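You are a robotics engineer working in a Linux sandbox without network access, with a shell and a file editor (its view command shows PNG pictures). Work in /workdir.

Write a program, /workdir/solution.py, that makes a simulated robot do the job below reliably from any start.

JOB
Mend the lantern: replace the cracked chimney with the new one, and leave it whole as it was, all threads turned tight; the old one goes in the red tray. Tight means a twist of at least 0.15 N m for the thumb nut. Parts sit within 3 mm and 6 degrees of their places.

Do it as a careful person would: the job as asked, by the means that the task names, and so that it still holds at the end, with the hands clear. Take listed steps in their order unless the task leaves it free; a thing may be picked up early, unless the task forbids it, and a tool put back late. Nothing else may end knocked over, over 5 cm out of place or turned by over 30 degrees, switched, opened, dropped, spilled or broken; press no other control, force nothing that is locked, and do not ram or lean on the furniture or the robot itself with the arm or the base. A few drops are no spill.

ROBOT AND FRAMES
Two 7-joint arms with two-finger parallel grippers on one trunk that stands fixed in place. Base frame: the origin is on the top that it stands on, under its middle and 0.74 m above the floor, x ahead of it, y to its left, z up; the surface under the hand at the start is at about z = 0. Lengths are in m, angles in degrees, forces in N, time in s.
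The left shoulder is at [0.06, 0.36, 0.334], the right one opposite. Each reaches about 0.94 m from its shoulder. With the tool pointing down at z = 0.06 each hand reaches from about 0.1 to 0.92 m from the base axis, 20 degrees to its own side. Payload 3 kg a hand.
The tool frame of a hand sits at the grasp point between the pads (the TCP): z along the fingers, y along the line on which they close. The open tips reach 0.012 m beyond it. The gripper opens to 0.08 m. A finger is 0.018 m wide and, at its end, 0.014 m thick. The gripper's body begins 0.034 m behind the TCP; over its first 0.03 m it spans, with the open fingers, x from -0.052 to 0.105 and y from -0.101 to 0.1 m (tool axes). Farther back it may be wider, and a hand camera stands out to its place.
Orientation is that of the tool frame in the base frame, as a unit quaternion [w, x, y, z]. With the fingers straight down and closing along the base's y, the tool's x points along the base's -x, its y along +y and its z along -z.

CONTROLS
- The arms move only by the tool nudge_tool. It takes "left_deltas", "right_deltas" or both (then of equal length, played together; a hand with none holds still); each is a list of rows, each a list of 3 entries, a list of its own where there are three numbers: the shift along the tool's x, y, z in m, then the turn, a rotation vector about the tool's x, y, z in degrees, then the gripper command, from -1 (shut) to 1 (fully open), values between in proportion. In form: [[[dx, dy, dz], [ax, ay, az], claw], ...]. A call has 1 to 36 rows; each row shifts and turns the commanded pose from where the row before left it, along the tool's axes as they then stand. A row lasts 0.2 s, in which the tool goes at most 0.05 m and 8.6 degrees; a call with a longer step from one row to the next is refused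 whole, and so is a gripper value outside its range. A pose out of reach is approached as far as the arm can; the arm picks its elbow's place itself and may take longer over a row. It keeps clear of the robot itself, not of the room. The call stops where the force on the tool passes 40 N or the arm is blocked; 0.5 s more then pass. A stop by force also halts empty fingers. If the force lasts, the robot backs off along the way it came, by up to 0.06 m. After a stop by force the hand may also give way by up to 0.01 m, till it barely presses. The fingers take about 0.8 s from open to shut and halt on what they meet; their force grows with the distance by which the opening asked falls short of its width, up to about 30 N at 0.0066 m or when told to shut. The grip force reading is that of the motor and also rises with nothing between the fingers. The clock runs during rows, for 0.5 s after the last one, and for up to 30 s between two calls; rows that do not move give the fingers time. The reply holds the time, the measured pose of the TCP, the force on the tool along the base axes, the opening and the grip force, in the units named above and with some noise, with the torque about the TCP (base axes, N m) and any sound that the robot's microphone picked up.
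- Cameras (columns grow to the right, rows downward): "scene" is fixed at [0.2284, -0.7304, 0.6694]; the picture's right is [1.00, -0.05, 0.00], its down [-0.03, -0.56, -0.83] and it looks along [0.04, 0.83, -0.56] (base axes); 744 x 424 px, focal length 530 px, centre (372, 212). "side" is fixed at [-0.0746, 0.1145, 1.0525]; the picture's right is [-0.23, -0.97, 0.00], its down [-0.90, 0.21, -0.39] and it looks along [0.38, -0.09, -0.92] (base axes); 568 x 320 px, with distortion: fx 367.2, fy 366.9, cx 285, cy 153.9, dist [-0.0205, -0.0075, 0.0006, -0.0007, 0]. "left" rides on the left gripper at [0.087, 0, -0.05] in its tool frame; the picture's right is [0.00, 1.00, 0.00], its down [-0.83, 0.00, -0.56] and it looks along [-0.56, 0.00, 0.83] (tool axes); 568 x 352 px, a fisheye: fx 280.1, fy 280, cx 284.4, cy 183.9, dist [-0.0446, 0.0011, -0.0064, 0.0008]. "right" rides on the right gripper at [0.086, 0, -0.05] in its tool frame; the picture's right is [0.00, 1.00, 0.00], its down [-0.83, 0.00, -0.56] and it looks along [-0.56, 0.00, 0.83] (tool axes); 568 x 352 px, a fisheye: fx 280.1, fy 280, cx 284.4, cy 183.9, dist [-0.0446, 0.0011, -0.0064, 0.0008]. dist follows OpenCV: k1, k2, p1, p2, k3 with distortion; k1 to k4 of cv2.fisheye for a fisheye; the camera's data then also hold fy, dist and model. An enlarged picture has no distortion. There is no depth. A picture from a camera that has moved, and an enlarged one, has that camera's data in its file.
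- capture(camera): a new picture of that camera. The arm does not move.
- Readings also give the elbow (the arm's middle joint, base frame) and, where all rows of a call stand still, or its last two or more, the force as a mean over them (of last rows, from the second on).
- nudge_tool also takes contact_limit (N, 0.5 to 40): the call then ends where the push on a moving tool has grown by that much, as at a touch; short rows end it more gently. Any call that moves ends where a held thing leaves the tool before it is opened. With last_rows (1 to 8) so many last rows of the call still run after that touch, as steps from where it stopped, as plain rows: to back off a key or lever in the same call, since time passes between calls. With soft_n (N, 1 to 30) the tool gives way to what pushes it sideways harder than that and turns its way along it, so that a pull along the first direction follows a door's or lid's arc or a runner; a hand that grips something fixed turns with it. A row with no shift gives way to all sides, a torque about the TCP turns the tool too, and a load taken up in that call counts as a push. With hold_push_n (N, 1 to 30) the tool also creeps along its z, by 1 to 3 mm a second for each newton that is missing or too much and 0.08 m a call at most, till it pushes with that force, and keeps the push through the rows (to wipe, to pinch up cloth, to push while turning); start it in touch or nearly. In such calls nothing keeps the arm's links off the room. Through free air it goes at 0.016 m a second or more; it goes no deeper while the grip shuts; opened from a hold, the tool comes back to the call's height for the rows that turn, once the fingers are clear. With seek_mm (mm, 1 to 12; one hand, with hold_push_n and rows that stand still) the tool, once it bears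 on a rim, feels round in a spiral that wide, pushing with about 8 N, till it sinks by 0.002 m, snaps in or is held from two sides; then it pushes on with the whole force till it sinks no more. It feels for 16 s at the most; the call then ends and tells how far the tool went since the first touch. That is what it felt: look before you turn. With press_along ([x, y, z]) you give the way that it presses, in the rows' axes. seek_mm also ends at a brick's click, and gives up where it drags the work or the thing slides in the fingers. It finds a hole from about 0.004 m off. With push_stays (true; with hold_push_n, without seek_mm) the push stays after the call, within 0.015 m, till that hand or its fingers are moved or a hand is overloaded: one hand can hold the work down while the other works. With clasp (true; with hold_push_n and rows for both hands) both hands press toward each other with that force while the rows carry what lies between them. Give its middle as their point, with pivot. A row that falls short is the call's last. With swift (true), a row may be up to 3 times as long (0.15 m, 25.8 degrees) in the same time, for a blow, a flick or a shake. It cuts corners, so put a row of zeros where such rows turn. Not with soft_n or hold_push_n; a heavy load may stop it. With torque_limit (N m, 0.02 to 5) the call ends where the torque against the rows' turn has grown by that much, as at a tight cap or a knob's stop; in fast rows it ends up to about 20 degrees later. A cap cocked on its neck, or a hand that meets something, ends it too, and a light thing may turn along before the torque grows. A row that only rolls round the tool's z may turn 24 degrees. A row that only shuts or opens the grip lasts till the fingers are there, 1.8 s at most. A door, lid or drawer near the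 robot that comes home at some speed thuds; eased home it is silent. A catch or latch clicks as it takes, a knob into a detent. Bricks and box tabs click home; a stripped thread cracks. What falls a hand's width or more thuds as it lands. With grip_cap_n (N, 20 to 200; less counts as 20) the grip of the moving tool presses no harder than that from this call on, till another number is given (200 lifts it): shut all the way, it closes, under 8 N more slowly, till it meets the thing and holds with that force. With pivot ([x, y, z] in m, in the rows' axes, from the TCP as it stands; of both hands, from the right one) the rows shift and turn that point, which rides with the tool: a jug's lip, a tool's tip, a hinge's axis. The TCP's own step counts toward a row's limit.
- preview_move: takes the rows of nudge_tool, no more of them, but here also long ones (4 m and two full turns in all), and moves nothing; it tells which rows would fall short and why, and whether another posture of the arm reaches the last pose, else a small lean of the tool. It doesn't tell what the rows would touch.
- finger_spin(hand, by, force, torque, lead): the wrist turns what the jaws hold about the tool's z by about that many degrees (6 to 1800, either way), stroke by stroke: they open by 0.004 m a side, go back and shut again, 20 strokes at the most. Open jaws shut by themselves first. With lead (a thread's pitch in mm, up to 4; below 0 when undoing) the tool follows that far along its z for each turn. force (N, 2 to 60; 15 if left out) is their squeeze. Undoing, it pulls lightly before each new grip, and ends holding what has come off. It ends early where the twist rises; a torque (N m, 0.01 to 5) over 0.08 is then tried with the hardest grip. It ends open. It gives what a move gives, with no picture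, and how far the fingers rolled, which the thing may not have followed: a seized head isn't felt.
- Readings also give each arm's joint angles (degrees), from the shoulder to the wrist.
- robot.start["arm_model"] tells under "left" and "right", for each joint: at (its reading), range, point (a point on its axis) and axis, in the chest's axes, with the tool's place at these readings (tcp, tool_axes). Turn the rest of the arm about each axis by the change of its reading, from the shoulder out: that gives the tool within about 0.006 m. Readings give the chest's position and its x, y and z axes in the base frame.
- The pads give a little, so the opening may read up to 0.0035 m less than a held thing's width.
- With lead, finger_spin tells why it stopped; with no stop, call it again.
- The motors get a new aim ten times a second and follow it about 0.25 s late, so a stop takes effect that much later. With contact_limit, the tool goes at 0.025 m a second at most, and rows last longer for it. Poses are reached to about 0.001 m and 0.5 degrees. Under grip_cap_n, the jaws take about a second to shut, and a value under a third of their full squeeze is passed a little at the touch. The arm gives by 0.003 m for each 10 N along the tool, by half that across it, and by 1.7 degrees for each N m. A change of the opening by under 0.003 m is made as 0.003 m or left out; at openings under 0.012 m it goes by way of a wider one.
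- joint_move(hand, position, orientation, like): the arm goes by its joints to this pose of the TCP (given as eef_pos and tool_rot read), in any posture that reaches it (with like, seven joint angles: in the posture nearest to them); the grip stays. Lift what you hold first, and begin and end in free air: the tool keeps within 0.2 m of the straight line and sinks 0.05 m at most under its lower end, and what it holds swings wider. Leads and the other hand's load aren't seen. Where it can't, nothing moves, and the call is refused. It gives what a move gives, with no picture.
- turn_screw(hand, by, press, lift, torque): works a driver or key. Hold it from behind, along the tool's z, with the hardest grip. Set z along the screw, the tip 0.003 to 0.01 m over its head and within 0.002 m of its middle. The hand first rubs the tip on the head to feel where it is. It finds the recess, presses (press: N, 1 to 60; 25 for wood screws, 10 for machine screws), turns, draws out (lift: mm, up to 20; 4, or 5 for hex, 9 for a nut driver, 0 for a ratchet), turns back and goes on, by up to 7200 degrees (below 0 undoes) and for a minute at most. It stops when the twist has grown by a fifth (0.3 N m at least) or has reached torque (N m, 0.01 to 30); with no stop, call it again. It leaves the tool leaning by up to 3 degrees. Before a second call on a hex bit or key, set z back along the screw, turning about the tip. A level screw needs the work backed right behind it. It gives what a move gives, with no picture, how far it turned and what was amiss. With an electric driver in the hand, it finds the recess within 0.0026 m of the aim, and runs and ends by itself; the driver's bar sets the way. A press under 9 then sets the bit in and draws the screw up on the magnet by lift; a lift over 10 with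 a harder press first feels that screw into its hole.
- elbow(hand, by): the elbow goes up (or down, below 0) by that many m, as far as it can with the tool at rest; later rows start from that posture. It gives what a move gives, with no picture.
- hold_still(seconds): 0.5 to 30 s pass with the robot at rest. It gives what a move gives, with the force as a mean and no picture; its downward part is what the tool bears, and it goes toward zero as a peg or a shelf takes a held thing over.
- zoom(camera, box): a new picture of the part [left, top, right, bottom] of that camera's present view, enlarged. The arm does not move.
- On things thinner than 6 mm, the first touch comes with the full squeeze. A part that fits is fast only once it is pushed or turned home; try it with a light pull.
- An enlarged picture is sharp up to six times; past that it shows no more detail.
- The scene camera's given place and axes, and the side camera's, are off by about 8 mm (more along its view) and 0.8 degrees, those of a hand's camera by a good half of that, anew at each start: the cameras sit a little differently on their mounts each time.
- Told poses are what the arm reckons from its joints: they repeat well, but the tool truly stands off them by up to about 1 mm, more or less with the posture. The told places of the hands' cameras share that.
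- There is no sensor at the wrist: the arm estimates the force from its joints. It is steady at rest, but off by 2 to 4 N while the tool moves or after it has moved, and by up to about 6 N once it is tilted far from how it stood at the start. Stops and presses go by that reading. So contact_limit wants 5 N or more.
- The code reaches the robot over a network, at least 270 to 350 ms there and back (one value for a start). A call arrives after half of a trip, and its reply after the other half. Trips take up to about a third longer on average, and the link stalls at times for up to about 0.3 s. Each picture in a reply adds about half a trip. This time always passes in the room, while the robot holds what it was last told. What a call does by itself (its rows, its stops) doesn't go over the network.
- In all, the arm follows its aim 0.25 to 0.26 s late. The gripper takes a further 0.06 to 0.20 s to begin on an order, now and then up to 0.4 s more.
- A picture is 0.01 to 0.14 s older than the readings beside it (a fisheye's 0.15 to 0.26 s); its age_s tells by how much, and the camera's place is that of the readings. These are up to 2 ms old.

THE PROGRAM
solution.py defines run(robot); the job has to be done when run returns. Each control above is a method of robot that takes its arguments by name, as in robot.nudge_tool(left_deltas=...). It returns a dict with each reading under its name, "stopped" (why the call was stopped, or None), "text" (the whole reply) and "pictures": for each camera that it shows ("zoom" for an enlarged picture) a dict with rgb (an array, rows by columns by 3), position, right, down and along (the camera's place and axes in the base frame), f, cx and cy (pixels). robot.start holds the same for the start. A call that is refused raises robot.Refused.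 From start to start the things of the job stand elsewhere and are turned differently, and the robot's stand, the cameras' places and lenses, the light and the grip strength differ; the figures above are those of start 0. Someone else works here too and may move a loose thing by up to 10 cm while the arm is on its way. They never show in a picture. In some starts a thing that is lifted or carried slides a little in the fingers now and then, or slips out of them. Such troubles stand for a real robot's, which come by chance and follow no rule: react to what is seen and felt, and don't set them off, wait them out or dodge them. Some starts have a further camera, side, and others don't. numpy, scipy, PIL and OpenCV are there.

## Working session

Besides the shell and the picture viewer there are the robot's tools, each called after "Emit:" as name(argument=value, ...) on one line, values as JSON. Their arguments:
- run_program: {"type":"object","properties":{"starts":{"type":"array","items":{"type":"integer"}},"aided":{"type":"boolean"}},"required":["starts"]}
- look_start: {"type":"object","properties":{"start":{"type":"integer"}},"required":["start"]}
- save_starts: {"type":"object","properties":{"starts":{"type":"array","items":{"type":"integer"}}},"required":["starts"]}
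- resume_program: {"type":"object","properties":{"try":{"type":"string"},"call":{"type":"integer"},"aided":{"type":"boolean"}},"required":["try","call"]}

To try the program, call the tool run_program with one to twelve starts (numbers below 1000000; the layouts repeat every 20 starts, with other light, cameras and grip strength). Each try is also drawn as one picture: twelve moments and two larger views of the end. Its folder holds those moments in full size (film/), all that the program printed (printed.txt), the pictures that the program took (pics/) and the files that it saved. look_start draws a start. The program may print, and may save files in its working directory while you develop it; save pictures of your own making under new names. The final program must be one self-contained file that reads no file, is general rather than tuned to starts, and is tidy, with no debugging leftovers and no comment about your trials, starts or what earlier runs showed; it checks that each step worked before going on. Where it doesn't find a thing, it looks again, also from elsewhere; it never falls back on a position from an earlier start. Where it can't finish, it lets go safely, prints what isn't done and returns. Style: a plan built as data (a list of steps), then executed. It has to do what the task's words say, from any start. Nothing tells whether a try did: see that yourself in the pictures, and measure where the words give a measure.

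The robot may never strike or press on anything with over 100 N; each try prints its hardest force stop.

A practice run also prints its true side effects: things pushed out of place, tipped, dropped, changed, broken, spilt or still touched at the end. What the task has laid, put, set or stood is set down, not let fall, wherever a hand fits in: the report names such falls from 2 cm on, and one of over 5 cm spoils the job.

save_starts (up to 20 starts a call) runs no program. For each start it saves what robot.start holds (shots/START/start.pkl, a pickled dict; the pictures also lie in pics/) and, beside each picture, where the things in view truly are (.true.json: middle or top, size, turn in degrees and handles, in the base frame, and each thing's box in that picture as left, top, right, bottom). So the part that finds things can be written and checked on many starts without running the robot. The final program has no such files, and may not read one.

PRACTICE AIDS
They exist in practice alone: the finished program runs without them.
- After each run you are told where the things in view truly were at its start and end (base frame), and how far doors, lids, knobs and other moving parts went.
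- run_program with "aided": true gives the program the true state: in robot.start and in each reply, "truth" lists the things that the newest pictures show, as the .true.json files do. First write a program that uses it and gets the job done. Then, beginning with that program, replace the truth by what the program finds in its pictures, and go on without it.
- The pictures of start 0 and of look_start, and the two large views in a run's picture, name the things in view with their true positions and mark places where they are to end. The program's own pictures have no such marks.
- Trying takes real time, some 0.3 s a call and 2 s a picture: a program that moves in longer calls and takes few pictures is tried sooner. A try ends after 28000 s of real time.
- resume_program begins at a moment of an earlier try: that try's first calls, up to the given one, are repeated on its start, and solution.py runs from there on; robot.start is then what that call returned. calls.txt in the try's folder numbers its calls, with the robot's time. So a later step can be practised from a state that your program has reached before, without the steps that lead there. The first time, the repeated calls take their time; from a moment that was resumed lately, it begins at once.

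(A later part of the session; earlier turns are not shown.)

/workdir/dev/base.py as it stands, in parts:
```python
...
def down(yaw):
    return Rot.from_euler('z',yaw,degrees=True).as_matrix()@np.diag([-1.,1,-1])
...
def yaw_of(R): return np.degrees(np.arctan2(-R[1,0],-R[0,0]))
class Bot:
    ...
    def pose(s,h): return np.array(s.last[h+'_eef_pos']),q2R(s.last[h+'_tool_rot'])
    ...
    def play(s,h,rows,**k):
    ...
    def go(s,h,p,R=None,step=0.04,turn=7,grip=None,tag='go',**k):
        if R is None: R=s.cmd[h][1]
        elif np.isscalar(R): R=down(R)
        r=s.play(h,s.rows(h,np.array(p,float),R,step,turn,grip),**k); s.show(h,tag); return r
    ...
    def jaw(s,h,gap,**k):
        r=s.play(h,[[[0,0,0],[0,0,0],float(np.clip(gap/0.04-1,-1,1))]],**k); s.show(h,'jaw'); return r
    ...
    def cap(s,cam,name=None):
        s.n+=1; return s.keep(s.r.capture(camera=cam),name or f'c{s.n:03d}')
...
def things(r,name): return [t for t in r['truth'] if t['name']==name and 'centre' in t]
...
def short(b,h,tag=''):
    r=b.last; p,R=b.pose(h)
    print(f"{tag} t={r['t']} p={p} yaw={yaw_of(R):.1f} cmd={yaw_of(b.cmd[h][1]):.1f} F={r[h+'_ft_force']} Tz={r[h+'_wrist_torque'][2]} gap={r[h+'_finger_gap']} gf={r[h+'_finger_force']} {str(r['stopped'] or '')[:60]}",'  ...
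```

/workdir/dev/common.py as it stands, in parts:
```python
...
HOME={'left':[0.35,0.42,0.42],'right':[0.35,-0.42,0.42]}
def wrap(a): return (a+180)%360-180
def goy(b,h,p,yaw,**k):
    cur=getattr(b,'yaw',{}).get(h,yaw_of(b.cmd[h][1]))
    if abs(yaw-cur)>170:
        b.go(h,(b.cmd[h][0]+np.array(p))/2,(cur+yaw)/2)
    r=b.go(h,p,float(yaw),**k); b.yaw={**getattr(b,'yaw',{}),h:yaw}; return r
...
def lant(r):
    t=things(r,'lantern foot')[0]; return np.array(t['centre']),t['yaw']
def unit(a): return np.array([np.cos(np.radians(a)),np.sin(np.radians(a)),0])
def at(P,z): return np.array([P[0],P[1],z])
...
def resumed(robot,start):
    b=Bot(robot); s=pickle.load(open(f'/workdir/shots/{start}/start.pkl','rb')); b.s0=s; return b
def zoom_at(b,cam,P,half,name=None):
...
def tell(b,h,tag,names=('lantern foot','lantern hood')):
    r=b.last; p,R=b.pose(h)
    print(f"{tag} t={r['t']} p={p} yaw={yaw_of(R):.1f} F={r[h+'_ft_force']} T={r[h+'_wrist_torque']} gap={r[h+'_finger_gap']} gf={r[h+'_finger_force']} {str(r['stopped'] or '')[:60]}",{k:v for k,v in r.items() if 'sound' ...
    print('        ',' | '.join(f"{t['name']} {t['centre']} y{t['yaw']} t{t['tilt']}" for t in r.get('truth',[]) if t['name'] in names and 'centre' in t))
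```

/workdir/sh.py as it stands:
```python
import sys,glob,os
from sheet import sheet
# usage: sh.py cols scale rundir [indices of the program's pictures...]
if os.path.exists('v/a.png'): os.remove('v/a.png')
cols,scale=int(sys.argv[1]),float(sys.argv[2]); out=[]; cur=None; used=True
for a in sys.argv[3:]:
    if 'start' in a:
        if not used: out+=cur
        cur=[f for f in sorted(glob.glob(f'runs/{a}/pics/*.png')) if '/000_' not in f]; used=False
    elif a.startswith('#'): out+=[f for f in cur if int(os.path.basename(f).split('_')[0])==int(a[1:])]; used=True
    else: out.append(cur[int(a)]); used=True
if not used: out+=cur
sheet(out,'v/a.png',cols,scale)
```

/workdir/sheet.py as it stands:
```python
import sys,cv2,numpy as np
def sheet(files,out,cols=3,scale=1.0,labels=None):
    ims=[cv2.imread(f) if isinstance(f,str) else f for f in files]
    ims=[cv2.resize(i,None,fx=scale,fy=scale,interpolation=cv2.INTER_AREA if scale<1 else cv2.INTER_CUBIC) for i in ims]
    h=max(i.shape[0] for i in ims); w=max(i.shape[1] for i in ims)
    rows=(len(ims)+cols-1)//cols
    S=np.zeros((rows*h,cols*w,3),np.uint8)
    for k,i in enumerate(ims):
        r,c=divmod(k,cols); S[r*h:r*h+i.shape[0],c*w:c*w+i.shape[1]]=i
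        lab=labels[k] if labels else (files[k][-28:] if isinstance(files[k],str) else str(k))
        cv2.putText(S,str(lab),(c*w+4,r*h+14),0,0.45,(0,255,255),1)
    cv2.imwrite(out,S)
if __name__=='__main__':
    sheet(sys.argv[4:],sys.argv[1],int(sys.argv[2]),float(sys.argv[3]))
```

View /workdir/v/a.png

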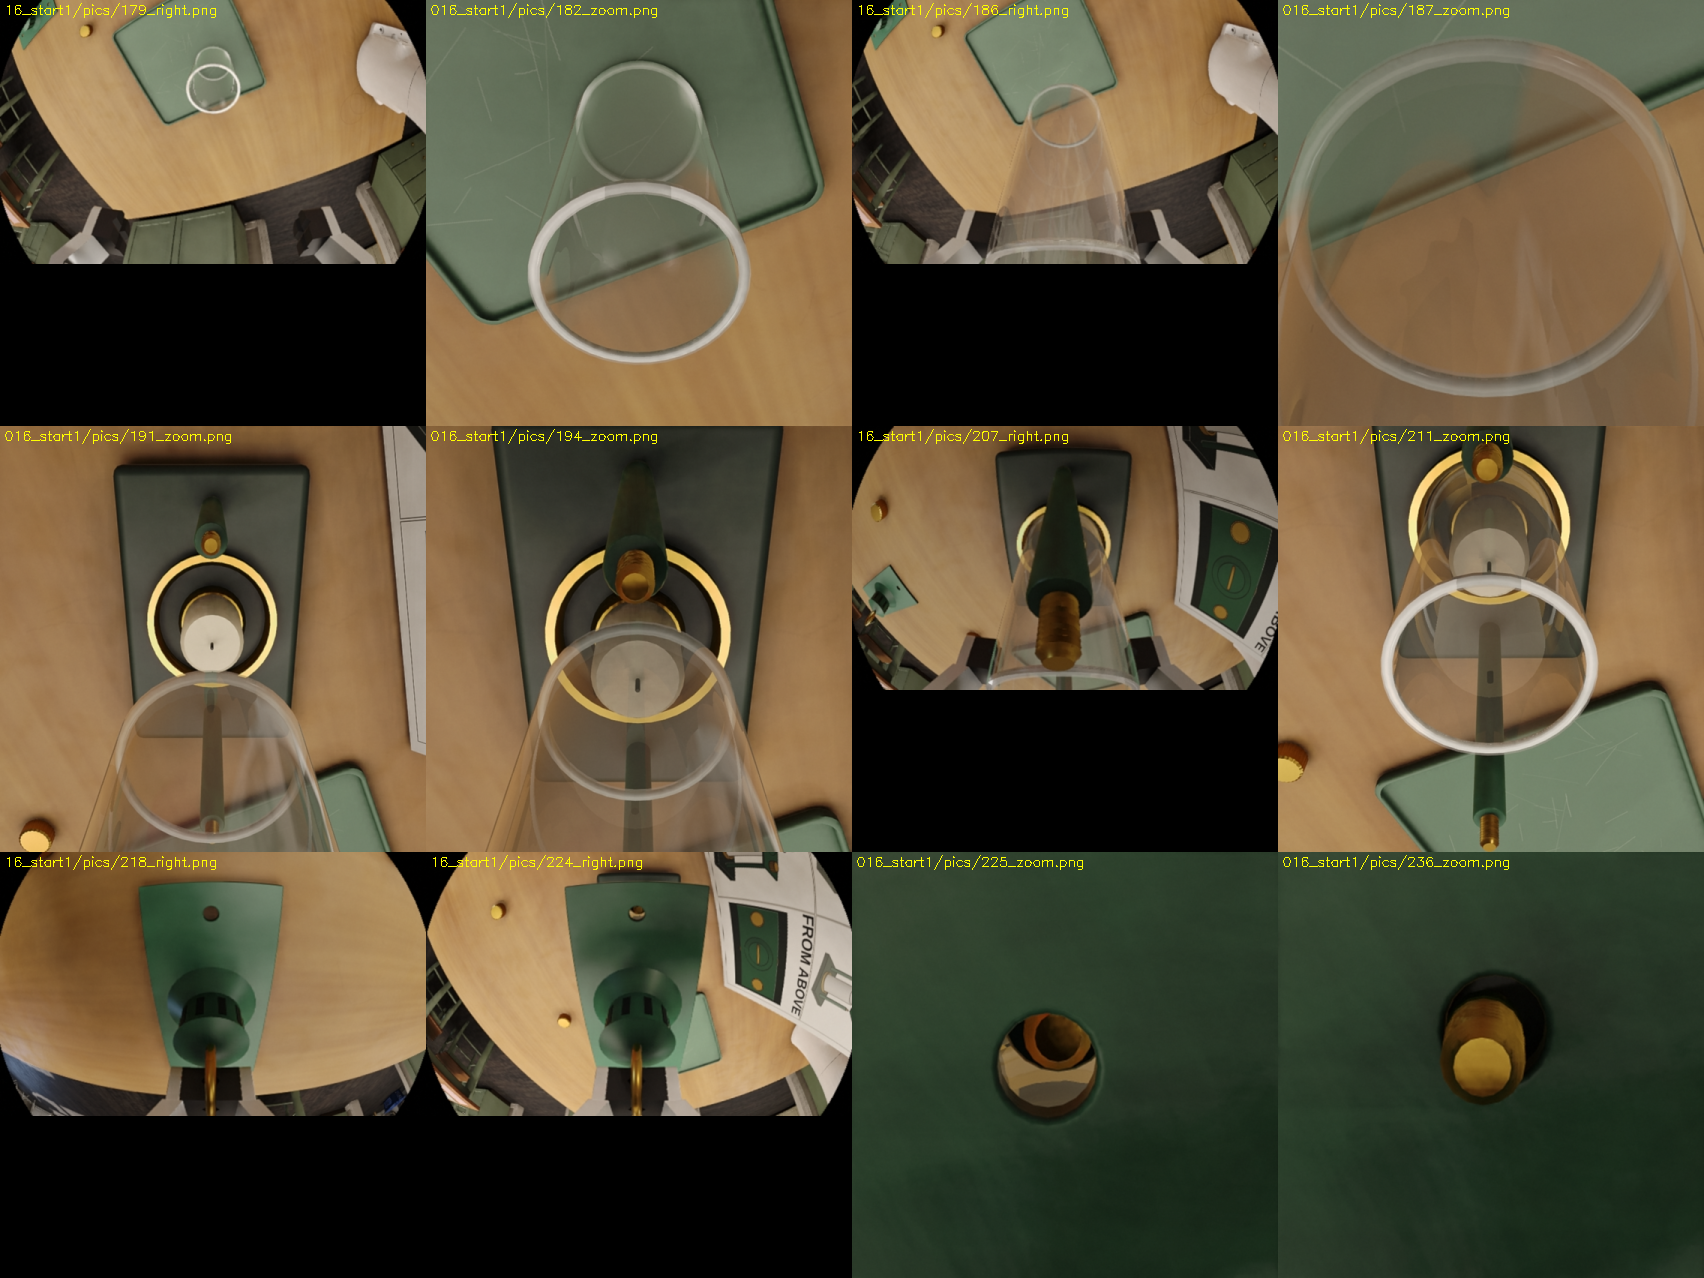

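```bash
cd /workdir && tail -1 runs/016_start1/calls.txt; cat > dev/e4.py <<'EOF'
O=-0.2
def nearest(b,h,name='thumb nut'):
    return min(things(b.last,name),key=lambda t:np.hypot(*(np.array(t['centre'])-b.cmd[h][0])[:2]))
def stroke(sg):
    P=lambda g:[[Z,Z,g]]
    return P(C)+[[[0,0,0.0002*sg],[0,0,18*sg],C]]+[[Z,[0,0,18*sg],C]]*4+P(C)*2+P(O)+[[Z,[0,0,-22.5*sg],O]]*4+P(O)*2
def run(robot):
    b=resumed(robot,1); b.show=lambda *a:0
    b.cmd['right']=(np.array(HOME['right']),down(0)); b.cmd['left']=(np.array([0.25,0.6,0.45]),down(0))
    r=robot.capture(camera='scene')
    L,yaw=lant(r); N=('lantern foot','thumb nut')
    park={'right':[0.581,-0.10],'left':[0.58,0.119]}
    for h,psi,o in (('right',yaw,0.0015),('left',yaw-180,0.0025)):
        S=L+0.056*unit(psi); P=park[h]
        goy(b,h,at(P,0.30),0,grip=0); b.go(h,at(P,0.08)); b.cap(h); zoom_at(b,h,at(P,0.01),50)
        b.go(h,at(P,0.0155),step=0.01); zoom_at(b,h,at(P,0.01),50); b.jaw(h,0); tell(b,h,'grip',N)
        b.go(h,at(P,0.30)); zoom_at(b,h,b.pose(h)[0],50); goy(b,h,at(S,0.26),psi+45); b.cap(h)
        b.go(h,at(S,0.185),step=0.02); zoom_at(b,h,at(S,0.16),70); tell(b,h,'over',N)
        for off in (0.004,0.003,0.002,0.001,0,o):
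            Q=S+off*unit(psi+90)
            b.go(h,at(Q,0.173),step=0.01); b.go(h,at(Q,0.158),step=0.002,contact_limit=5); tell(b,h,f'down {off}',N)
            if off!=o: b.go(h,at(Q,0.173),step=0.005)
        zoom_at(b,h,at(S,0.16),50)
        b.play(h,stroke(1)[1:8]); tell(b,h,'turned',N)
        b.play(h,stroke(1)[8:]); tell(b,h,'opened',N); zoom_at(b,h,at(S,0.16),50)
        for i in range(4):
            c=nearest(b,h)['centre']; goy(b,h,at(c,c[2]+0.008),psi+45)
            b.play(h,stroke(1)*2); short(b,h,f'strokes {2*i+3}')
        zoom_at(b,h,at(S,0.16),50)
        b.go(h,at(S,0.3)); goy(b,h,HOME[h],0)
EOF
cat dev/base.py dev/common.py dev/e4.py > solution.py
```

```text
212 472.7 s nudge_tool
```

Emit:
resume_program(try="016_start1", call=212, aided=true)

```text
start 1: the program ran to its end; ended at 655 s after 91 calls; force stops 0; side effects: none; picture: runs/017_start1/film.png
truly, at the start (base frame, m): lantern foot middle [0.403, 0.014, 0.077], turned 72.0 degrees; new chimney middle [0.4, 0.274, 0.067], turned 94.0 degrees; lantern hood middle [0.403, 0.014, 0.179], turned 72.0 degrees; thumb nut middle [0.385, -0.039, 0.153], turned 72.0 degrees; thumb nut middle [0.42, 0.067, 0.153], turned 72.0 degrees; cracked chimney middle [0.403, 0.014, 0.08], turned 72.0 degrees; red tray top [0.415, -0.243, 0.005], turned 91.0 degrees; spares tray middle [0.432, 0.247, 0.006], turned 94.0 degrees; red tray middle [0.415, -0.243, 0.015], turned 91.0 degrees
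truly, at the end (base frame, m): lantern foot middle [0.4, 0.017, 0.077], turned 71.0 degrees; new chimney middle [0.4, 0.018, 0.08], turned 98.0 degrees; lantern hood middle [0.4, 0.018, 0.179], turned 71.0 degrees; thumb nut middle [0.387, -0.019, 0.153], turned 31.0 degrees; thumb nut middle [0.418, 0.07, 0.157], turned -110.0 degrees; cracked chimney middle [0.416, -0.243, 0.067], turned 0.0 degrees; red tray top [0.415, -0.243, 0.005], turned 91.0 degrees; blender jug middle [0.16, -0.775, 0.438], turned 90.0 degrees; blender speed dial middle [0.252, -0.8, 0.27], turned to 0.0 degrees (shut 0.0, open 120.0); breakfast plate middle [0.405, -0.78, 0.196], turned 180.0 degrees
truly, parts that move: blender speed dial turns from 0 (shut) to 120 (open) degrees: 0 at the start, 0 to 0 on the way, 0 at the end
.9 F=[-0.3, -0.2, 1.8] T=[0.04, 0.06, 0.11] gap=0.0227 gf=35.7 stopped in row 5 (left hand): the force on the tool changed  
         lantern foot [0.399, 0.017, 0.077] y69.0 t0 | thumb nut [0.384, -0.038, 0.16] y-18.0 t1 | thumb nut [0.419, 0.069, 0.157] y-112.0 t0
down 0.001 t=598.8 p=[ 0.3832 -0.0395  0.168 ] yaw=-64.9 F=[0.5, -1.0, 0.9] T=[0.03, 0.2, 0.02] gap=0.0227 gf=36.6 stopped in row 5 (left hand): the force on the tool changed  
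         lantern foot [0.399, 0.017, 0.077] y69.0 t0 | thumb nut [0.383, -0.039, 0.16] y-18.0 t1 | thumb nut [0.419, 0.069, 0.157] y-112.0 t0
down 0 t=603.0 p=[ 0.3823 -0.0388  0.168 ] yaw=-64.9 F=[-1.0, -1.0, 1.3] T=[0.03, -0.1, -0.04] gap=0.0227 gf=36.0 stopped in row 5 (left hand): the force on the tool changed  
         lantern foot [0.399, 0.017, 0.077] y69.0 t0 | thumb nut [0.382, -0.038, 0.16] y-18.0 t1 | thumb nut [0.419, 0.069, 0.157] y-112.0 t0
down 0.0025 t=607.1 p=[ 0.3848 -0.0395  0.1679] yaw=-64.9 F=[0.0, -1.2, 1.3] T=[0.11, -0.03, -0.01] gap=0.0227 gf=35.9 stopped in row 5 (left hand): the force on the tool changed  
         lantern foot [0.399, 0.017, 0.077] y69.0 t0 | thumb nut [0.384, -0.039, 0.16] y-18.0 t2 | thumb nut [0.419, 0.069, 0.157] y-112.0 t0
turned t=609.9 p=[ 0.3851 -0.0391  0.1682] yaw=-154.7 F=[-0.6, -2.1, 0.2] T=[0.26, -0.01, -0.04] gap=0.0227 gf=35.6  
         lantern foot [0.399, 0.017, 0.077] y69.0 t0 | thumb nut [0.386, -0.039, 0.16] y-108.0 t2 | thumb nut [0.419, 0.069, 0.157] y-112.0 t0
opened t=612.3 p=[ 0.3846 -0.0395  0.1678] yaw=-64.8 F=[0.1, -2.0, 0.9] T=[0.25, 0.17, -0.23] gap=0.0317 gf=0.2  
         lantern foot [0.399, 0.017, 0.077] y69.0 t0 | thumb nut [0.382, -0.02, 0.153] y-14.0 t180 | thumb nut [0.419, 0.069, 0.157] y-112.0 t0
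strokes 3 t=622.0 p=[ 0.3837 -0.0227  0.1626] yaw=-64.8 cmd=-65.0 F=[2.5, -6.1, 2.6] Tz=-0.36 gap=0.032 gf=0.2  foot [0.399, 0.016, 0.077] y70.0 |  nut [0.384, -0.018, 0.153] y178.0 TILT180
strokes 5 t=631.0 p=[ 0.386  -0.0212  0.163 ] yaw=-65.1 cmd=-65.0 F=[3.6, -8.5, 1.5] Tz=-0.23 gap=0.0317 gf=0.1  foot [0.4, 0.017, 0.077] y71.0 |  nut [0.386, -0.019, 0.153] y25.0 TILT179
strokes 7 t=640.3 p=[ 0.3874 -0.0215  0.1623] yaw=-64.9 cmd=-65.0 F=[1.1, -5.4, 3.1] Tz=-0.28 gap=0.032 gf=0.0  foot [0.4, 0.017, 0.077] y71.0 |  nut [0.386, -0.019, 0.153] y-153.0 TILT180
strokes 9 t=649.0 p=[ 0.3882 -0.0215  0.1622] yaw=-64.7 cmd=-65.0 F=[2.4, -6.3, 2.5] Tz=-0.23 gap=0.032 gf=0.1  foot [0.4, 0.017, 0.077] y71.0 |  nut [0.387, -0.019, 0.153] y31.0 TILT180
```

```bash
cd /workdir && head -c 5200 runs/017_start1/printed.txt | cut -c1-200 | sed 's/stopped in row.*/STOP/'; ls runs/017_start1/pics/*.png | xargs -n1 basename | tr '\n' ' '; python3 sh.py 4 0.7 017_start1 2 3 4 6 7 8 9 11 15 16 17 18
```

```text
grip t=482.4 p=[ 0.5806 -0.0997  0.0153] yaw=-0.1 F=[0.3, -0.8, 1.0] T=[0.19, 0.0, -0.06] gap=0.0227 gf=36.1  
         lantern foot [0.401, 0.014, 0.077] y70.0 t0 | thumb nut [0.58, 0.119, 0.007] y47.0 t0 | thumb nut [0.581, -0.1, 0.007] y-134.0 t0
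over t=491.8 p=[0.42   0.0668 0.1842] yaw=114.9 F=[0.6, -1.2, 1.2] T=[0.15, 0.2, -0.19] gap=0.0227 gf=35.4  
         lantern foot [0.401, 0.014, 0.077] y70.0 t0 | thumb nut [0.58, 0.119, 0.007] y47.0 t0 | thumb nut [0.42, 0.066, 0.176] y-19.0 t0
down 0.004 t=495.4 p=[0.4163 0.0682 0.1682] yaw=114.9 F=[1.1, -0.5, 1.2] T=[0.1, 0.21, -0.12] gap=0.0227 gf=35.9 STOP
         lantern foot [0.401, 0.014, 0.077] y70.0 t0 | thumb nut [0.58, 0.119, 0.007] y47.0 t0 | thumb nut [0.417, 0.068, 0.16] y-19.0 t0
down 0.003 t=499.3 p=[0.4171 0.0675 0.1683] yaw=114.9 F=[0.8, -0.8, 0.4] T=[0.12, 0.17, -0.01] gap=0.0227 gf=36.2 STOP
         lantern foot [0.401, 0.014, 0.077] y70.0 t0 | thumb nut [0.58, 0.119, 0.007] y47.0 t0 | thumb nut [0.417, 0.067, 0.16] y-19.0 t0
down 0.002 t=503.0 p=[0.419  0.0688 0.1694] yaw=114.9 F=[4.3, 3.6, -1.9] T=[0.14, 0.06, -0.11] gap=0.0227 gf=36.1 STOP
         lantern foot [0.4, 0.016, 0.077] y69.0 t0 | thumb nut [0.58, 0.119, 0.007] y47.0 t0 | thumb nut [0.419, 0.068, 0.161] y-21.0 t0
down 0.001 t=506.9 p=[0.4195 0.0683 0.1684] yaw=114.9 F=[3.1, 1.8, -0.4] T=[0.19, 0.11, -0.04] gap=0.0227 gf=36.0 STOP
         lantern foot [0.399, 0.016, 0.077] y69.0 t0 | thumb nut [0.58, 0.119, 0.007] y47.0 t0 | thumb nut [0.419, 0.068, 0.16] y-18.0 t6
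down 0 t=510.6 p=[0.4196 0.0667 0.1691] yaw=114.9 F=[0.2, -0.7, 1.2] T=[0.11, -0.06, 0.01] gap=0.0227 gf=36.0 STOP
         lantern foot [0.399, 0.016, 0.077] y69.0 t0 | thumb nut [0.58, 0.119, 0.007] y47.0 t0 | thumb nut [0.42, 0.067, 0.16] y-18.0 t6
down 0.0015 t=514.5 p=[0.4195 0.0678 0.1679] yaw=114.9 F=[1.6, -0.9, 0.5] T=[0.2, 0.06, -0.02] gap=0.0227 gf=36.1 STOP
         lantern foot [0.399, 0.016, 0.077] y69.0 t0 | thumb nut [0.58, 0.119, 0.007] y47.0 t0 | thumb nut [0.419, 0.068, 0.159] y-19.0 t0
turned t=517.3 p=[0.4172 0.0684 0.1675] yaw=24.6 F=[-0.6, 0.8, -0.6] T=[0.24, 0.09, 0.03] gap=0.0227 gf=35.6  
         lantern foot [0.399, 0.016, 0.077] y69.0 t0 | thumb nut [0.58, 0.119, 0.007] y47.0 t0 | thumb nut [0.419, 0.068, 0.159] y-109.0 t0
opened t=519.8 p=[0.4188 0.0674 0.1673] yaw=115.0 F=[0.8, -0.8, -1.4] T=[0.18, 0.05, -0.18] gap=0.0326 gf=0.1  
         lantern foot [0.399, 0.016, 0.077] y69.0 t0 | thumb nut [0.58, 0.119, 0.007] y47.0 t0 | thumb nut [0.419, 0.068, 0.159] y-109.0 t0
strokes 3 t=529.9 p=[0.4191 0.0684 0.1664] yaw=115.3 cmd=115.0 F=[0.6, -1.6, -1.4] Tz=-0.13 gap=0.0326 gf=0.1  foot [0.399, 0.016, 0.077] y69.0 |  nut [0.419, 0.069, 0.158] y70.0
strokes 5 t=539.1 p=[0.4188 0.0687 0.1654] yaw=115.2 cmd=115.0 F=[1.3, -0.7, -1.3] Tz=0.05 gap=0.0326 gf=0.0  foot [0.399, 0.016, 0.077] y69.0 |  nut [0.419, 0.069, 0.158] y-111.0
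strokes 7 t=548.7 p=[0.4187 0.0689 0.1655] yaw=115.1 cmd=115.0 F=[0.1, -0.8, -0.4] Tz=0.01 gap=0.0326 gf=0.1  foot [0.399, 0.016, 0.077] y69.0 |  nut [0.419, 0.069, 0.157] y69.0
strokes 9 t=557.4 p=[0.4185 0.0693 0.1646] yaw=114.9 cmd=115.0 F=[1.2, -1.7, -0.7] Tz=-0.16 gap=0.0317 gf=0.0  foot [0.399, 0.017, 0.077] y69.0 |  nut [0.419, 0.069, 0.157] y-112.0
grip t=575.1 p=[0.5806 0.1193 0.0153] yaw=0.1 F=[-0.7, -1.4, 1.1] T=[0.12, 0.02, 0.16] gap=0.0227 gf=35.8  
         lantern foot [0.399, 0.017, 0.077] y69.0 t0 | thumb nut [0.58, 0.119, 0.007] y47.0 t0 | thumb nut [0.419, 0.069, 0.157] y-112.0 t0
over t=583.0 p=[ 0.3823 -0.039   0.1846] yaw=-64.9 F=[-0.3, 0.2, 0.9] T=[-0.11, -0.05, 0.0] gap=0.0227 gf=36.1  
         lantern foot [0.399, 0.017, 0.077] y69.0 t0 | thumb nut [0.382, -0.038, 0.176] y-18.0 t0 | thumb nut [0.419, 0.069, 0.157] y-112.0 t0
down 0.004 t=586.7 p=[ 0.3865 -0.0405  0.1682] yaw=-64.9 F=[-0.8, -1.1, 0.5] T=[-0.15, 0.05, 0.09] gap=0.0227 gf=36.4 STOP
         lantern foot [0.399, 0.017, 0.077] y69.0 t0 | thumb nut [0.386, -0.04, 0.16] y-18.0 t1 | thumb nut [0.419, 0.069, 0.157] y-112.0 t0
down 0.003 t=590.6 p=[ 0.3853 -0.0396  0.168 ] yaw=-64.9 F=[-1.0, -1.3, 1.2] T=[-0.12, -0.09, 0.06] gap=0.0227 gf=35.7 STOP
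         lantern foot [0.399, 0.017, 0.077] y69.0 t0 | thumb nut [0.385, -0.039, 0.16] y-18.0 t1 | thumb nut [0.419, 0.069, 0.157] y-112.0 t0
down 0.002 t=594.8 p=[ 0.3845 -0.0392  0.1679] yaw=-64.9 F=[-0.3, -0.2, 1.8] T=[0.04, 0.06, 0.11] gap=0.0227 gf=35.7 STOP
         lantern foot [0.399, 0.017, 0.077] y69.0 t0 | thumb nut [0.384, -0.038, 0.16] y-18.0 t1 | thumb nut [0.419, 0.069, 0.157] y-112.0 t0
down 0.001 t=598.8 p=[ 0.3832 -0.0395  0.168 ] yaw=-64.9 F=[0.5, -1.0, 0.9] T=[0.03, 0.2, 0.02] gap=0.0227 gf=36.6 STOP
253_scene.png 256_right.png 257_zoom.png 259_zoom.png 262_zoom.png 264_right.png 266_zoom.png 285_zoom.png 288_zoom.png 298_zoom.png 304_left.png 305_zoom.png 307_zoom.png 310_zoom.png 312_left.png 314_zoom.png 333_zoom.png 336_zoom.png 346_zoom.png 
```

View /workdir/v/a.png

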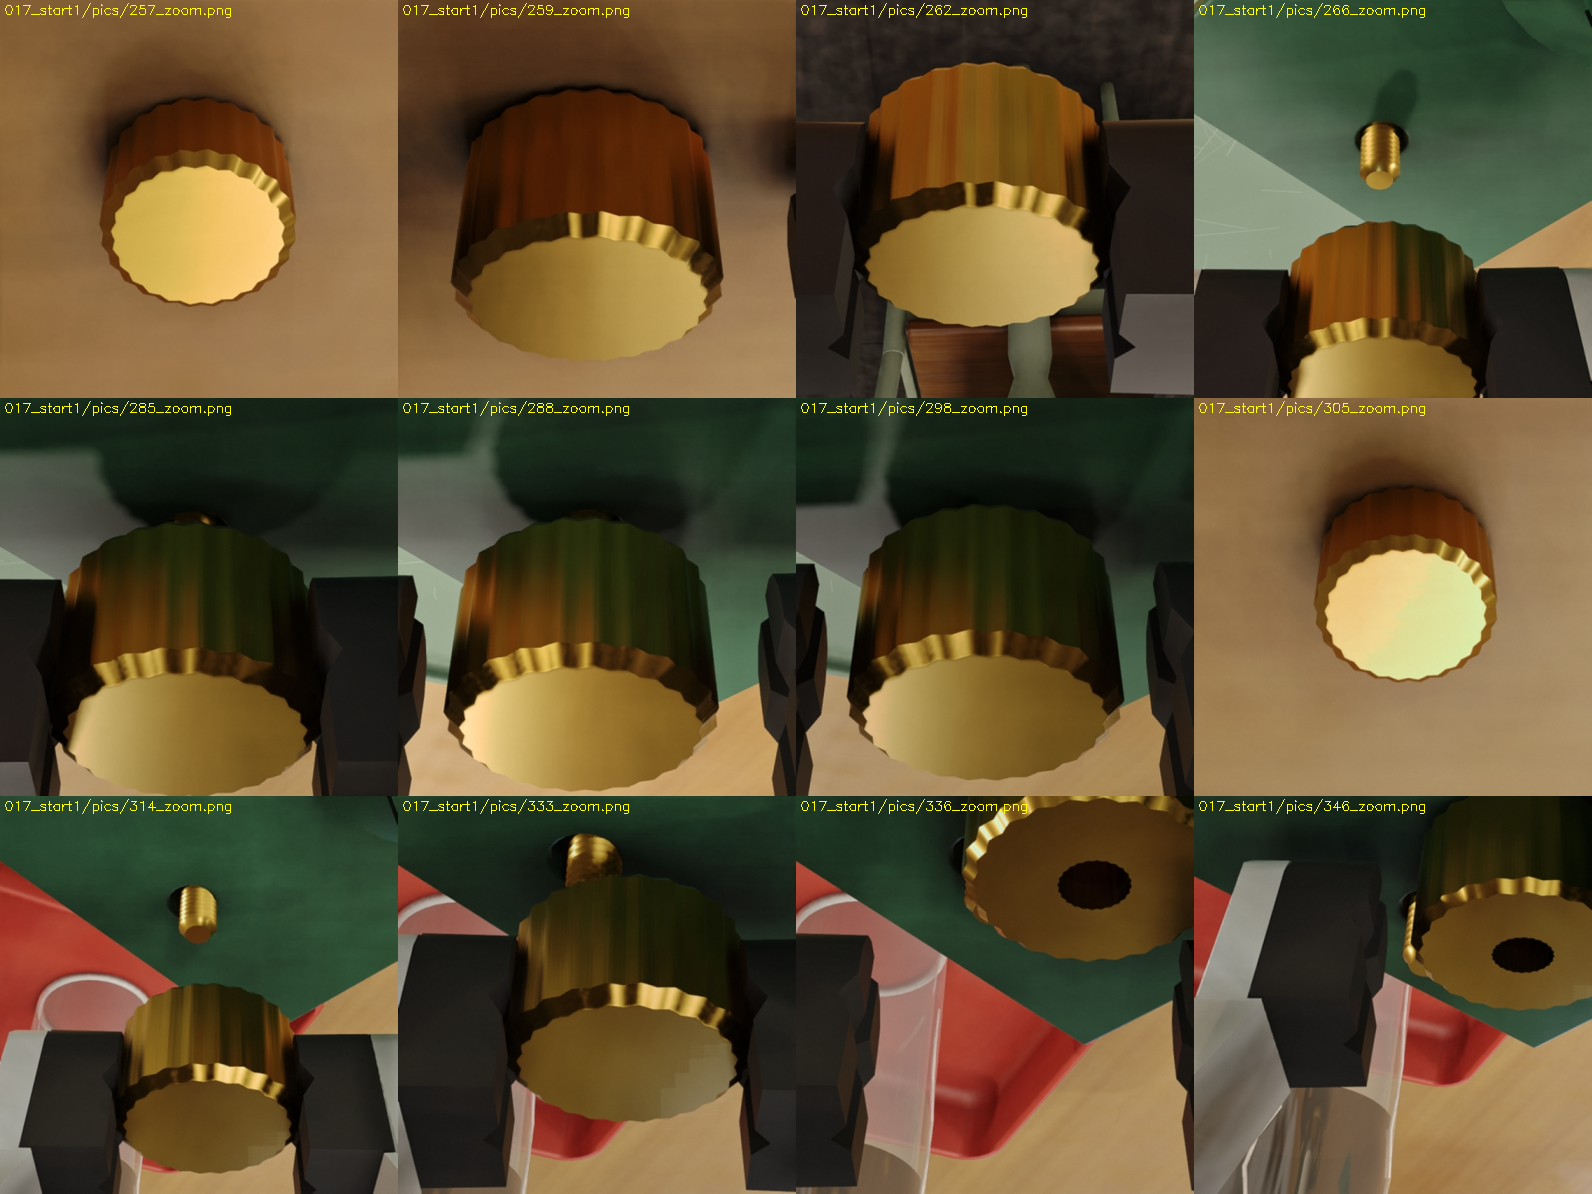

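```bash
cd /workdir && python3 -c "
import pickle
d=pickle.load(open('runs/017_start1/c003.pkl','rb'))
print({k:(v if k!='rgb' else v.shape) for k,v in d['pic'].items()})
d=pickle.load(open('runs/017_start1/c002.pkl','rb'))
print({k:(v if k!='rgb' else v.shape) for k,v in d['pic'].items()})
for s in range(20):
    d=pickle.load(open(f'shots/{s}/start.pkl','rb'))
    c=d['pictures']['left']; sc=d['pictures']['scene']
    print(s,c['rgb'].shape,c['f'],c['cx'],c['cy'],c.get('model'),'| scene',sc['rgb'].shape,sc['f'],sc.get('model'),sc['position'],d['left_eef_pos'],d['arm_model']['left']['point'][1] if 'point' in d['arm_model']['left'] else '')
"; python3 sheet.py v/a.png 4 0.62 $(for s in 2 3 5 6 7 8 10 12 13 15 16 18; do echo shots/$s/pics/*scene.png; done)
```

```text
{'position': array([ 0.4951, -0.0998,  0.0653]), 'right': array([0.0037, 1.    , 0.0027]), 'down': array([ 0.8279, -0.0045,  0.5608]), 'along': array([ 5.608e-01,  1.000e-04, -8.279e-01]), 'f': 1264.8, 'cx': 286.0, 'cy': -281.4, 'age_s': 0.228, 'rgb': (568, 568, 3)}
{'position': array([ 0.4952, -0.0999,  0.1298]), 'right': array([0.0038, 1.    , 0.0023]), 'down': array([ 0.8279, -0.0045,  0.5608]), 'along': array([ 5.608e-01, -2.000e-04, -8.279e-01]), 'f': 1548.0, 'cx': 292.2, 'cy': 248.4, 'age_s': 0.229, 'rgb': (568, 568, 3)}
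0 (352, 568, 3) 280.1 284.4 183.9 fisheye | scene (424, 744, 3) 530.2 None [ 0.2284 -0.7304  0.6694] [0.526, 0.2489, 0.3642] [0.06, 0.36, 0.0]
1 (352, 568, 3) 280.1 284.4 183.9 fisheye | scene (424, 744, 3) 582.5 None [1.1073 0.7819 0.8494] [0.5283, 0.2655, 0.3638] [0.06, 0.36, 0.0]
2 (352, 568, 3) 280.1 284.4 183.9 fisheye | scene (424, 744, 3) 582.5 None [ 0.9297 -0.7543  0.6418] [0.5768, 0.1094, 0.3209] [0.06, 0.36, 0.0]
3 (352, 568, 3) 280.1 284.4 183.9 fisheye | scene (424, 744, 3) 582.5 None [ 0.1322 -0.9972  0.8488] [0.4773, 0.2619, 0.3292] [0.06, 0.36, 0.0]
4 (352, 568, 3) 280.1 284.4 183.9 fisheye | scene (424, 744, 3) 582.5 None [ 0.8971 -0.036   0.9119] [0.4574, 0.3, 0.4247] [0.06, 0.36, 0.0]
5 (352, 568, 3) 280.1 284.4 183.9 fisheye | scene (424, 744, 3) 582.5 None [-0.5348  0.2158  0.9532] [0.4676, 0.3953, 0.4244] [0.06, 0.36, 0.0]
6 (352, 568, 3) 280.1 284.4 183.9 fisheye | scene (424, 744, 3) 548.5 None [1.1537 0.4591 0.6953] [0.5445, 0.4266, 0.3439] [0.06, 0.36, 0.0]
7 (352, 568, 3) 280.1 284.4 183.9 fisheye | scene (424, 744, 3) 512.4 None [ 0.1628 -0.7783  0.5778] [0.538, 0.2754, 0.3627] [0.06, 0.36, 0.0]
8 (352, 568, 3) 280.1 284.4 183.9 fisheye | scene (424, 744, 3) 512.5 None [ 0.4204 -0.6889  0.7076] [0.5726, 0.3238, 0.3616] [0.06, 0.36, 0.0]
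9 (352, 568, 3) 280.1 284.4 183.9 fisheye | scene (424, 744, 3) 344.7 None [-0.0922  0.0109  0.8845] [0.4629, 0.2905, 0.4045] [0.06, 0.36, 0.0]
10 (352, 568, 3) 280.1 284.4 183.9 fisheye | scene (424, 744, 3) 528.0 None [ 0.0635 -0.6622  0.6943] [0.5231, 0.1785, 0.3528] [0.06, 0.36, 0.0]
11 (352, 568, 3) 280.1 284.4 183.9 fisheye | scene (424, 744, 3) 507.1 None [ 0.0466 -0.6699  0.7011] [0.5946, 0.206, 0.3773] [0.06, 0.36, 0.0]
12 (352, 568, 3) 280.1 284.4 183.9 fisheye | scene (424, 744, 3) 582.5 None [1.1853 0.6401 0.959 ] [0.5183, 0.1229, 0.3713] [0.06, 0.36, 0.0]
13 (352, 568, 3) 280.1 284.4 183.9 fisheye | scene (424, 744, 3) 582.5 None [1.1093 0.7699 1.0476] [0.5051, 0.3766, 0.3904] [0.06, 0.36, 0.0]
14 (352, 568, 3) 280.1 284.4 183.9 fisheye | scene (424, 744, 3) 492.3 None [0.9884 0.3807 0.892 ] [0.4927, 0.2881, 0.3512] [0.06, 0.36, 0.0]
15 (352, 568, 3) 280.1 284.4 183.9 fisheye | scene (424, 744, 3) 522.8 None [ 0.8492 -0.6508  0.8152] [0.6507, 0.1591, 0.3384] [0.06, 0.36, 0.0]
16 (352, 568, 3) 280.1 284.4 183.9 fisheye | scene (424, 744, 3) 509.0 None [ 0.2937 -0.6883  0.7089] [0.4506, 0.2891, 0.3801] [0.06, 0.36, 0.0]
17 (352, 568, 3) 280.1 284.4 183.9 fisheye | scene (424, 744, 3) 582.5 None [0.9712 0.5925 0.781 ] [0.4827, 0.1867, 0.3707] [0.06, 0.36, 0.0]
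18 (352, 568, 3) 280.1 284.4 183.9 fisheye | scene (424, 744, 3) 581.8 None [0.9429 0.5038 0.718 ] [0.5281, 0.1432, 0.4156] [0.06, 0.36, 0.0]
19 (352, 568, 3) 280.1 284.4 183.9 fisheye | scene (424, 744, 3) 469.4 None [-0.0564  0.0328  0.8036] [0.6646, 0.1403, 0.3717] [0.06, 0.36, 0.0]
```

View /workdir/v/a.png

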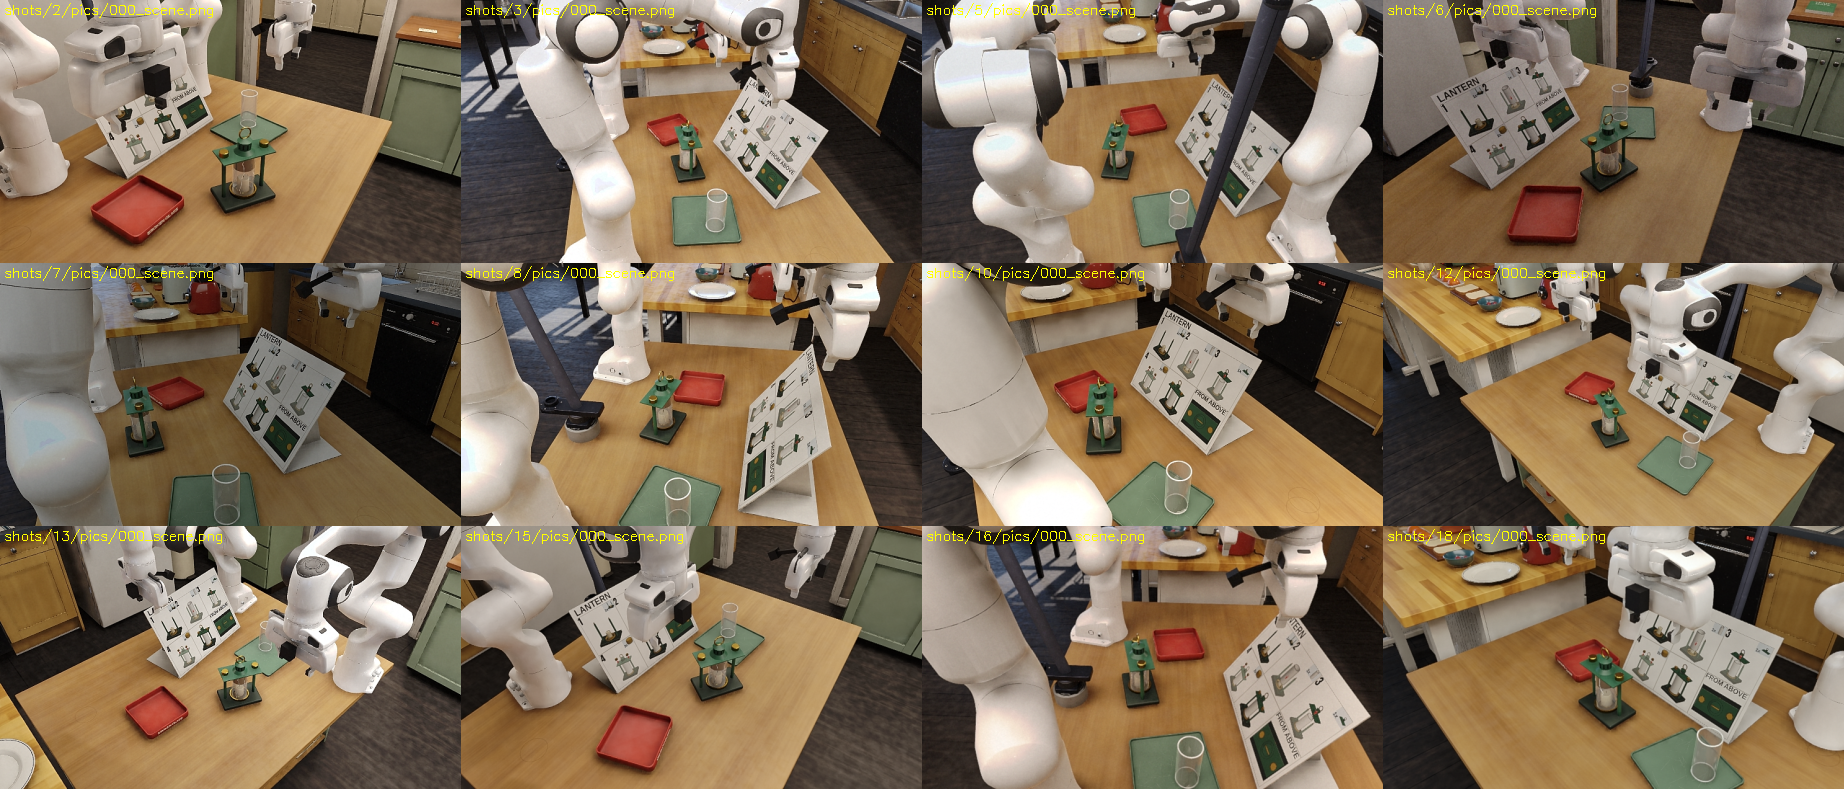

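```bash
cd /workdir && cat > dev/e5.py <<'EOF'
HOME={'left':[0.40,0.40,0.45],'right':[0.40,-0.40,0.45]}; HY={'left':-90,'right':90}
NAMES=('lantern foot','new chimney','red tray','spares tray','lantern leaflet')
def run(robot):
    b=Bot(robot); b.show=lambda *a:0
    seen={}
    def watch(r):
        for t in r.get('truth',[]):
            if t['name'] in NAMES and 'centre' in t:
                c=np.array(t['centre']); o=seen.get(t['name'])
                if o is not None and np.linalg.norm(c-o[0])>0.004 and not (t['name']=='new chimney' and b.grip.get('held')): print('MOVED',r.get('t'),t['name'],o,c,t['yaw'],t['tilt'],b.pose('left')[0],b.pose('right')[0])
                seen[t['name']]=(c,t['yaw'])
    up=b.up
    def up2(r): r=up(r); watch(r); return r
    b.up=up2; watch(robot.start)
    def G(h,p,yaw,**k):
        r=goy(b,h,p,yaw,**k); e=b.pose(h)[0]-p
        if np.linalg.norm(e)>0.002 or r['stopped'] or abs(wrap(yaw_of(b.pose(h)[1])-yaw))>1: print('SHORT',h,p,yaw,e,yaw_of(b.pose(h)[1]),r['stopped'],[k for k in r if 'reach' in k])
        return r
    for h in HOME: G(h,at(b.pose(h)[0],0.45),0); G(h,np.array(HOME[h]),HY[h])
    for c in robot.start['pictures']: b.cap(c,'survey_'+c)
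    L=lambda:seen['lantern foot']
    for h,sg in(('right',1),('left',-1)):
        psi=lambda:L()[1]%180-(180 if sg<0 else 0)
        G(h,at(L()[0],0.40),HY[h],grip=-0.2); b.cap(h,f'{h}_high')
        for i,(yaw,z,sh) in enumerate(((0,0.29,0),(90,0.29,0),(180,0.29,0),(90,0.36,0.05),(45,0.27,-0.0))):
            G(h,at(L()[0]+sh*unit(sg*yaw+90),z),sg*yaw); zoom_at(b,h,at(L()[0],0.146),105,f'{h}_cal{i}')
        N=lambda:L()[0]+0.056*unit(psi())
        G(h,at(N(),0.27),psi()-45)
        G(h,at(N(),0.185),psi()-45,step=0.02); zoom_at(b,h,at(N(),0.155),70,f'{h}_hov0')
        G(h,at(N(),0.185),psi()+45); zoom_at(b,h,at(N(),0.155),70,f'{h}_hov1')
        G(h,at(N(),0.163),psi()+45,step=0.006,contact_limit=8); zoom_at(b,h,at(N(),0.155),60,f'{h}_nut1')
        G(h,at(N(),0.163),psi()-45); zoom_at(b,h,at(N(),0.155),60,f'{h}_nut0'); b.cap(h,f'{h}_nutfull')
        G(h,at(N(),0.40),psi()-45); G(h,np.array(HOME[h]),HY[h])
    K=lambda:seen['new chimney'][0]
    h='left' if K()[1]>0 else 'right'; y=HY[h]*(1 if abs(K()[1])<0.1 else -0.3)
    G(h,at(K(),0.40),y,grip=1); G(h,at(K(),0.28),y); b.cap(h,'chim_high')
    G(h,at(K(),0.18),y); zoom_at(b,h,at(K(),0.10),105,'chim_low'); P=K().copy()
    G(h,at(P,0.114),y,step=0.01,contact_limit=8); b.jaw(h,0,grip_cap_n=25); b.grip['held']=1; tell(b,h,'grip',('new chimney',))
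    for z in(0.14,0.2,0.3): G(h,at(P,z),y,step=0.02); tell(b,h,'lift',('new chimney',))
    b.cap(h,'chim_held')
    Q=P+0.12*unit(np.degrees(np.arctan2(*(L()[0]-P)[1::-1])))
    G(h,at(Q,0.36),y); tell(b,h,'carry',('new chimney',)); G(h,at(P,0.3),y); G(h,at(P,0.135),y); tell(b,h,'back',('new chimney',))
    b.go(h,at(P,0.10),step=0.003,contact_limit=5); b.jaw(h,0.08); G(h,at(P,0.3),y); tell(b,h,'end',('new chimney',))
    b.cap(h,'chim_after')
EOF
cat dev/base.py dev/common.py dev/e5.py > solution.py
```

```text
(no output)
```

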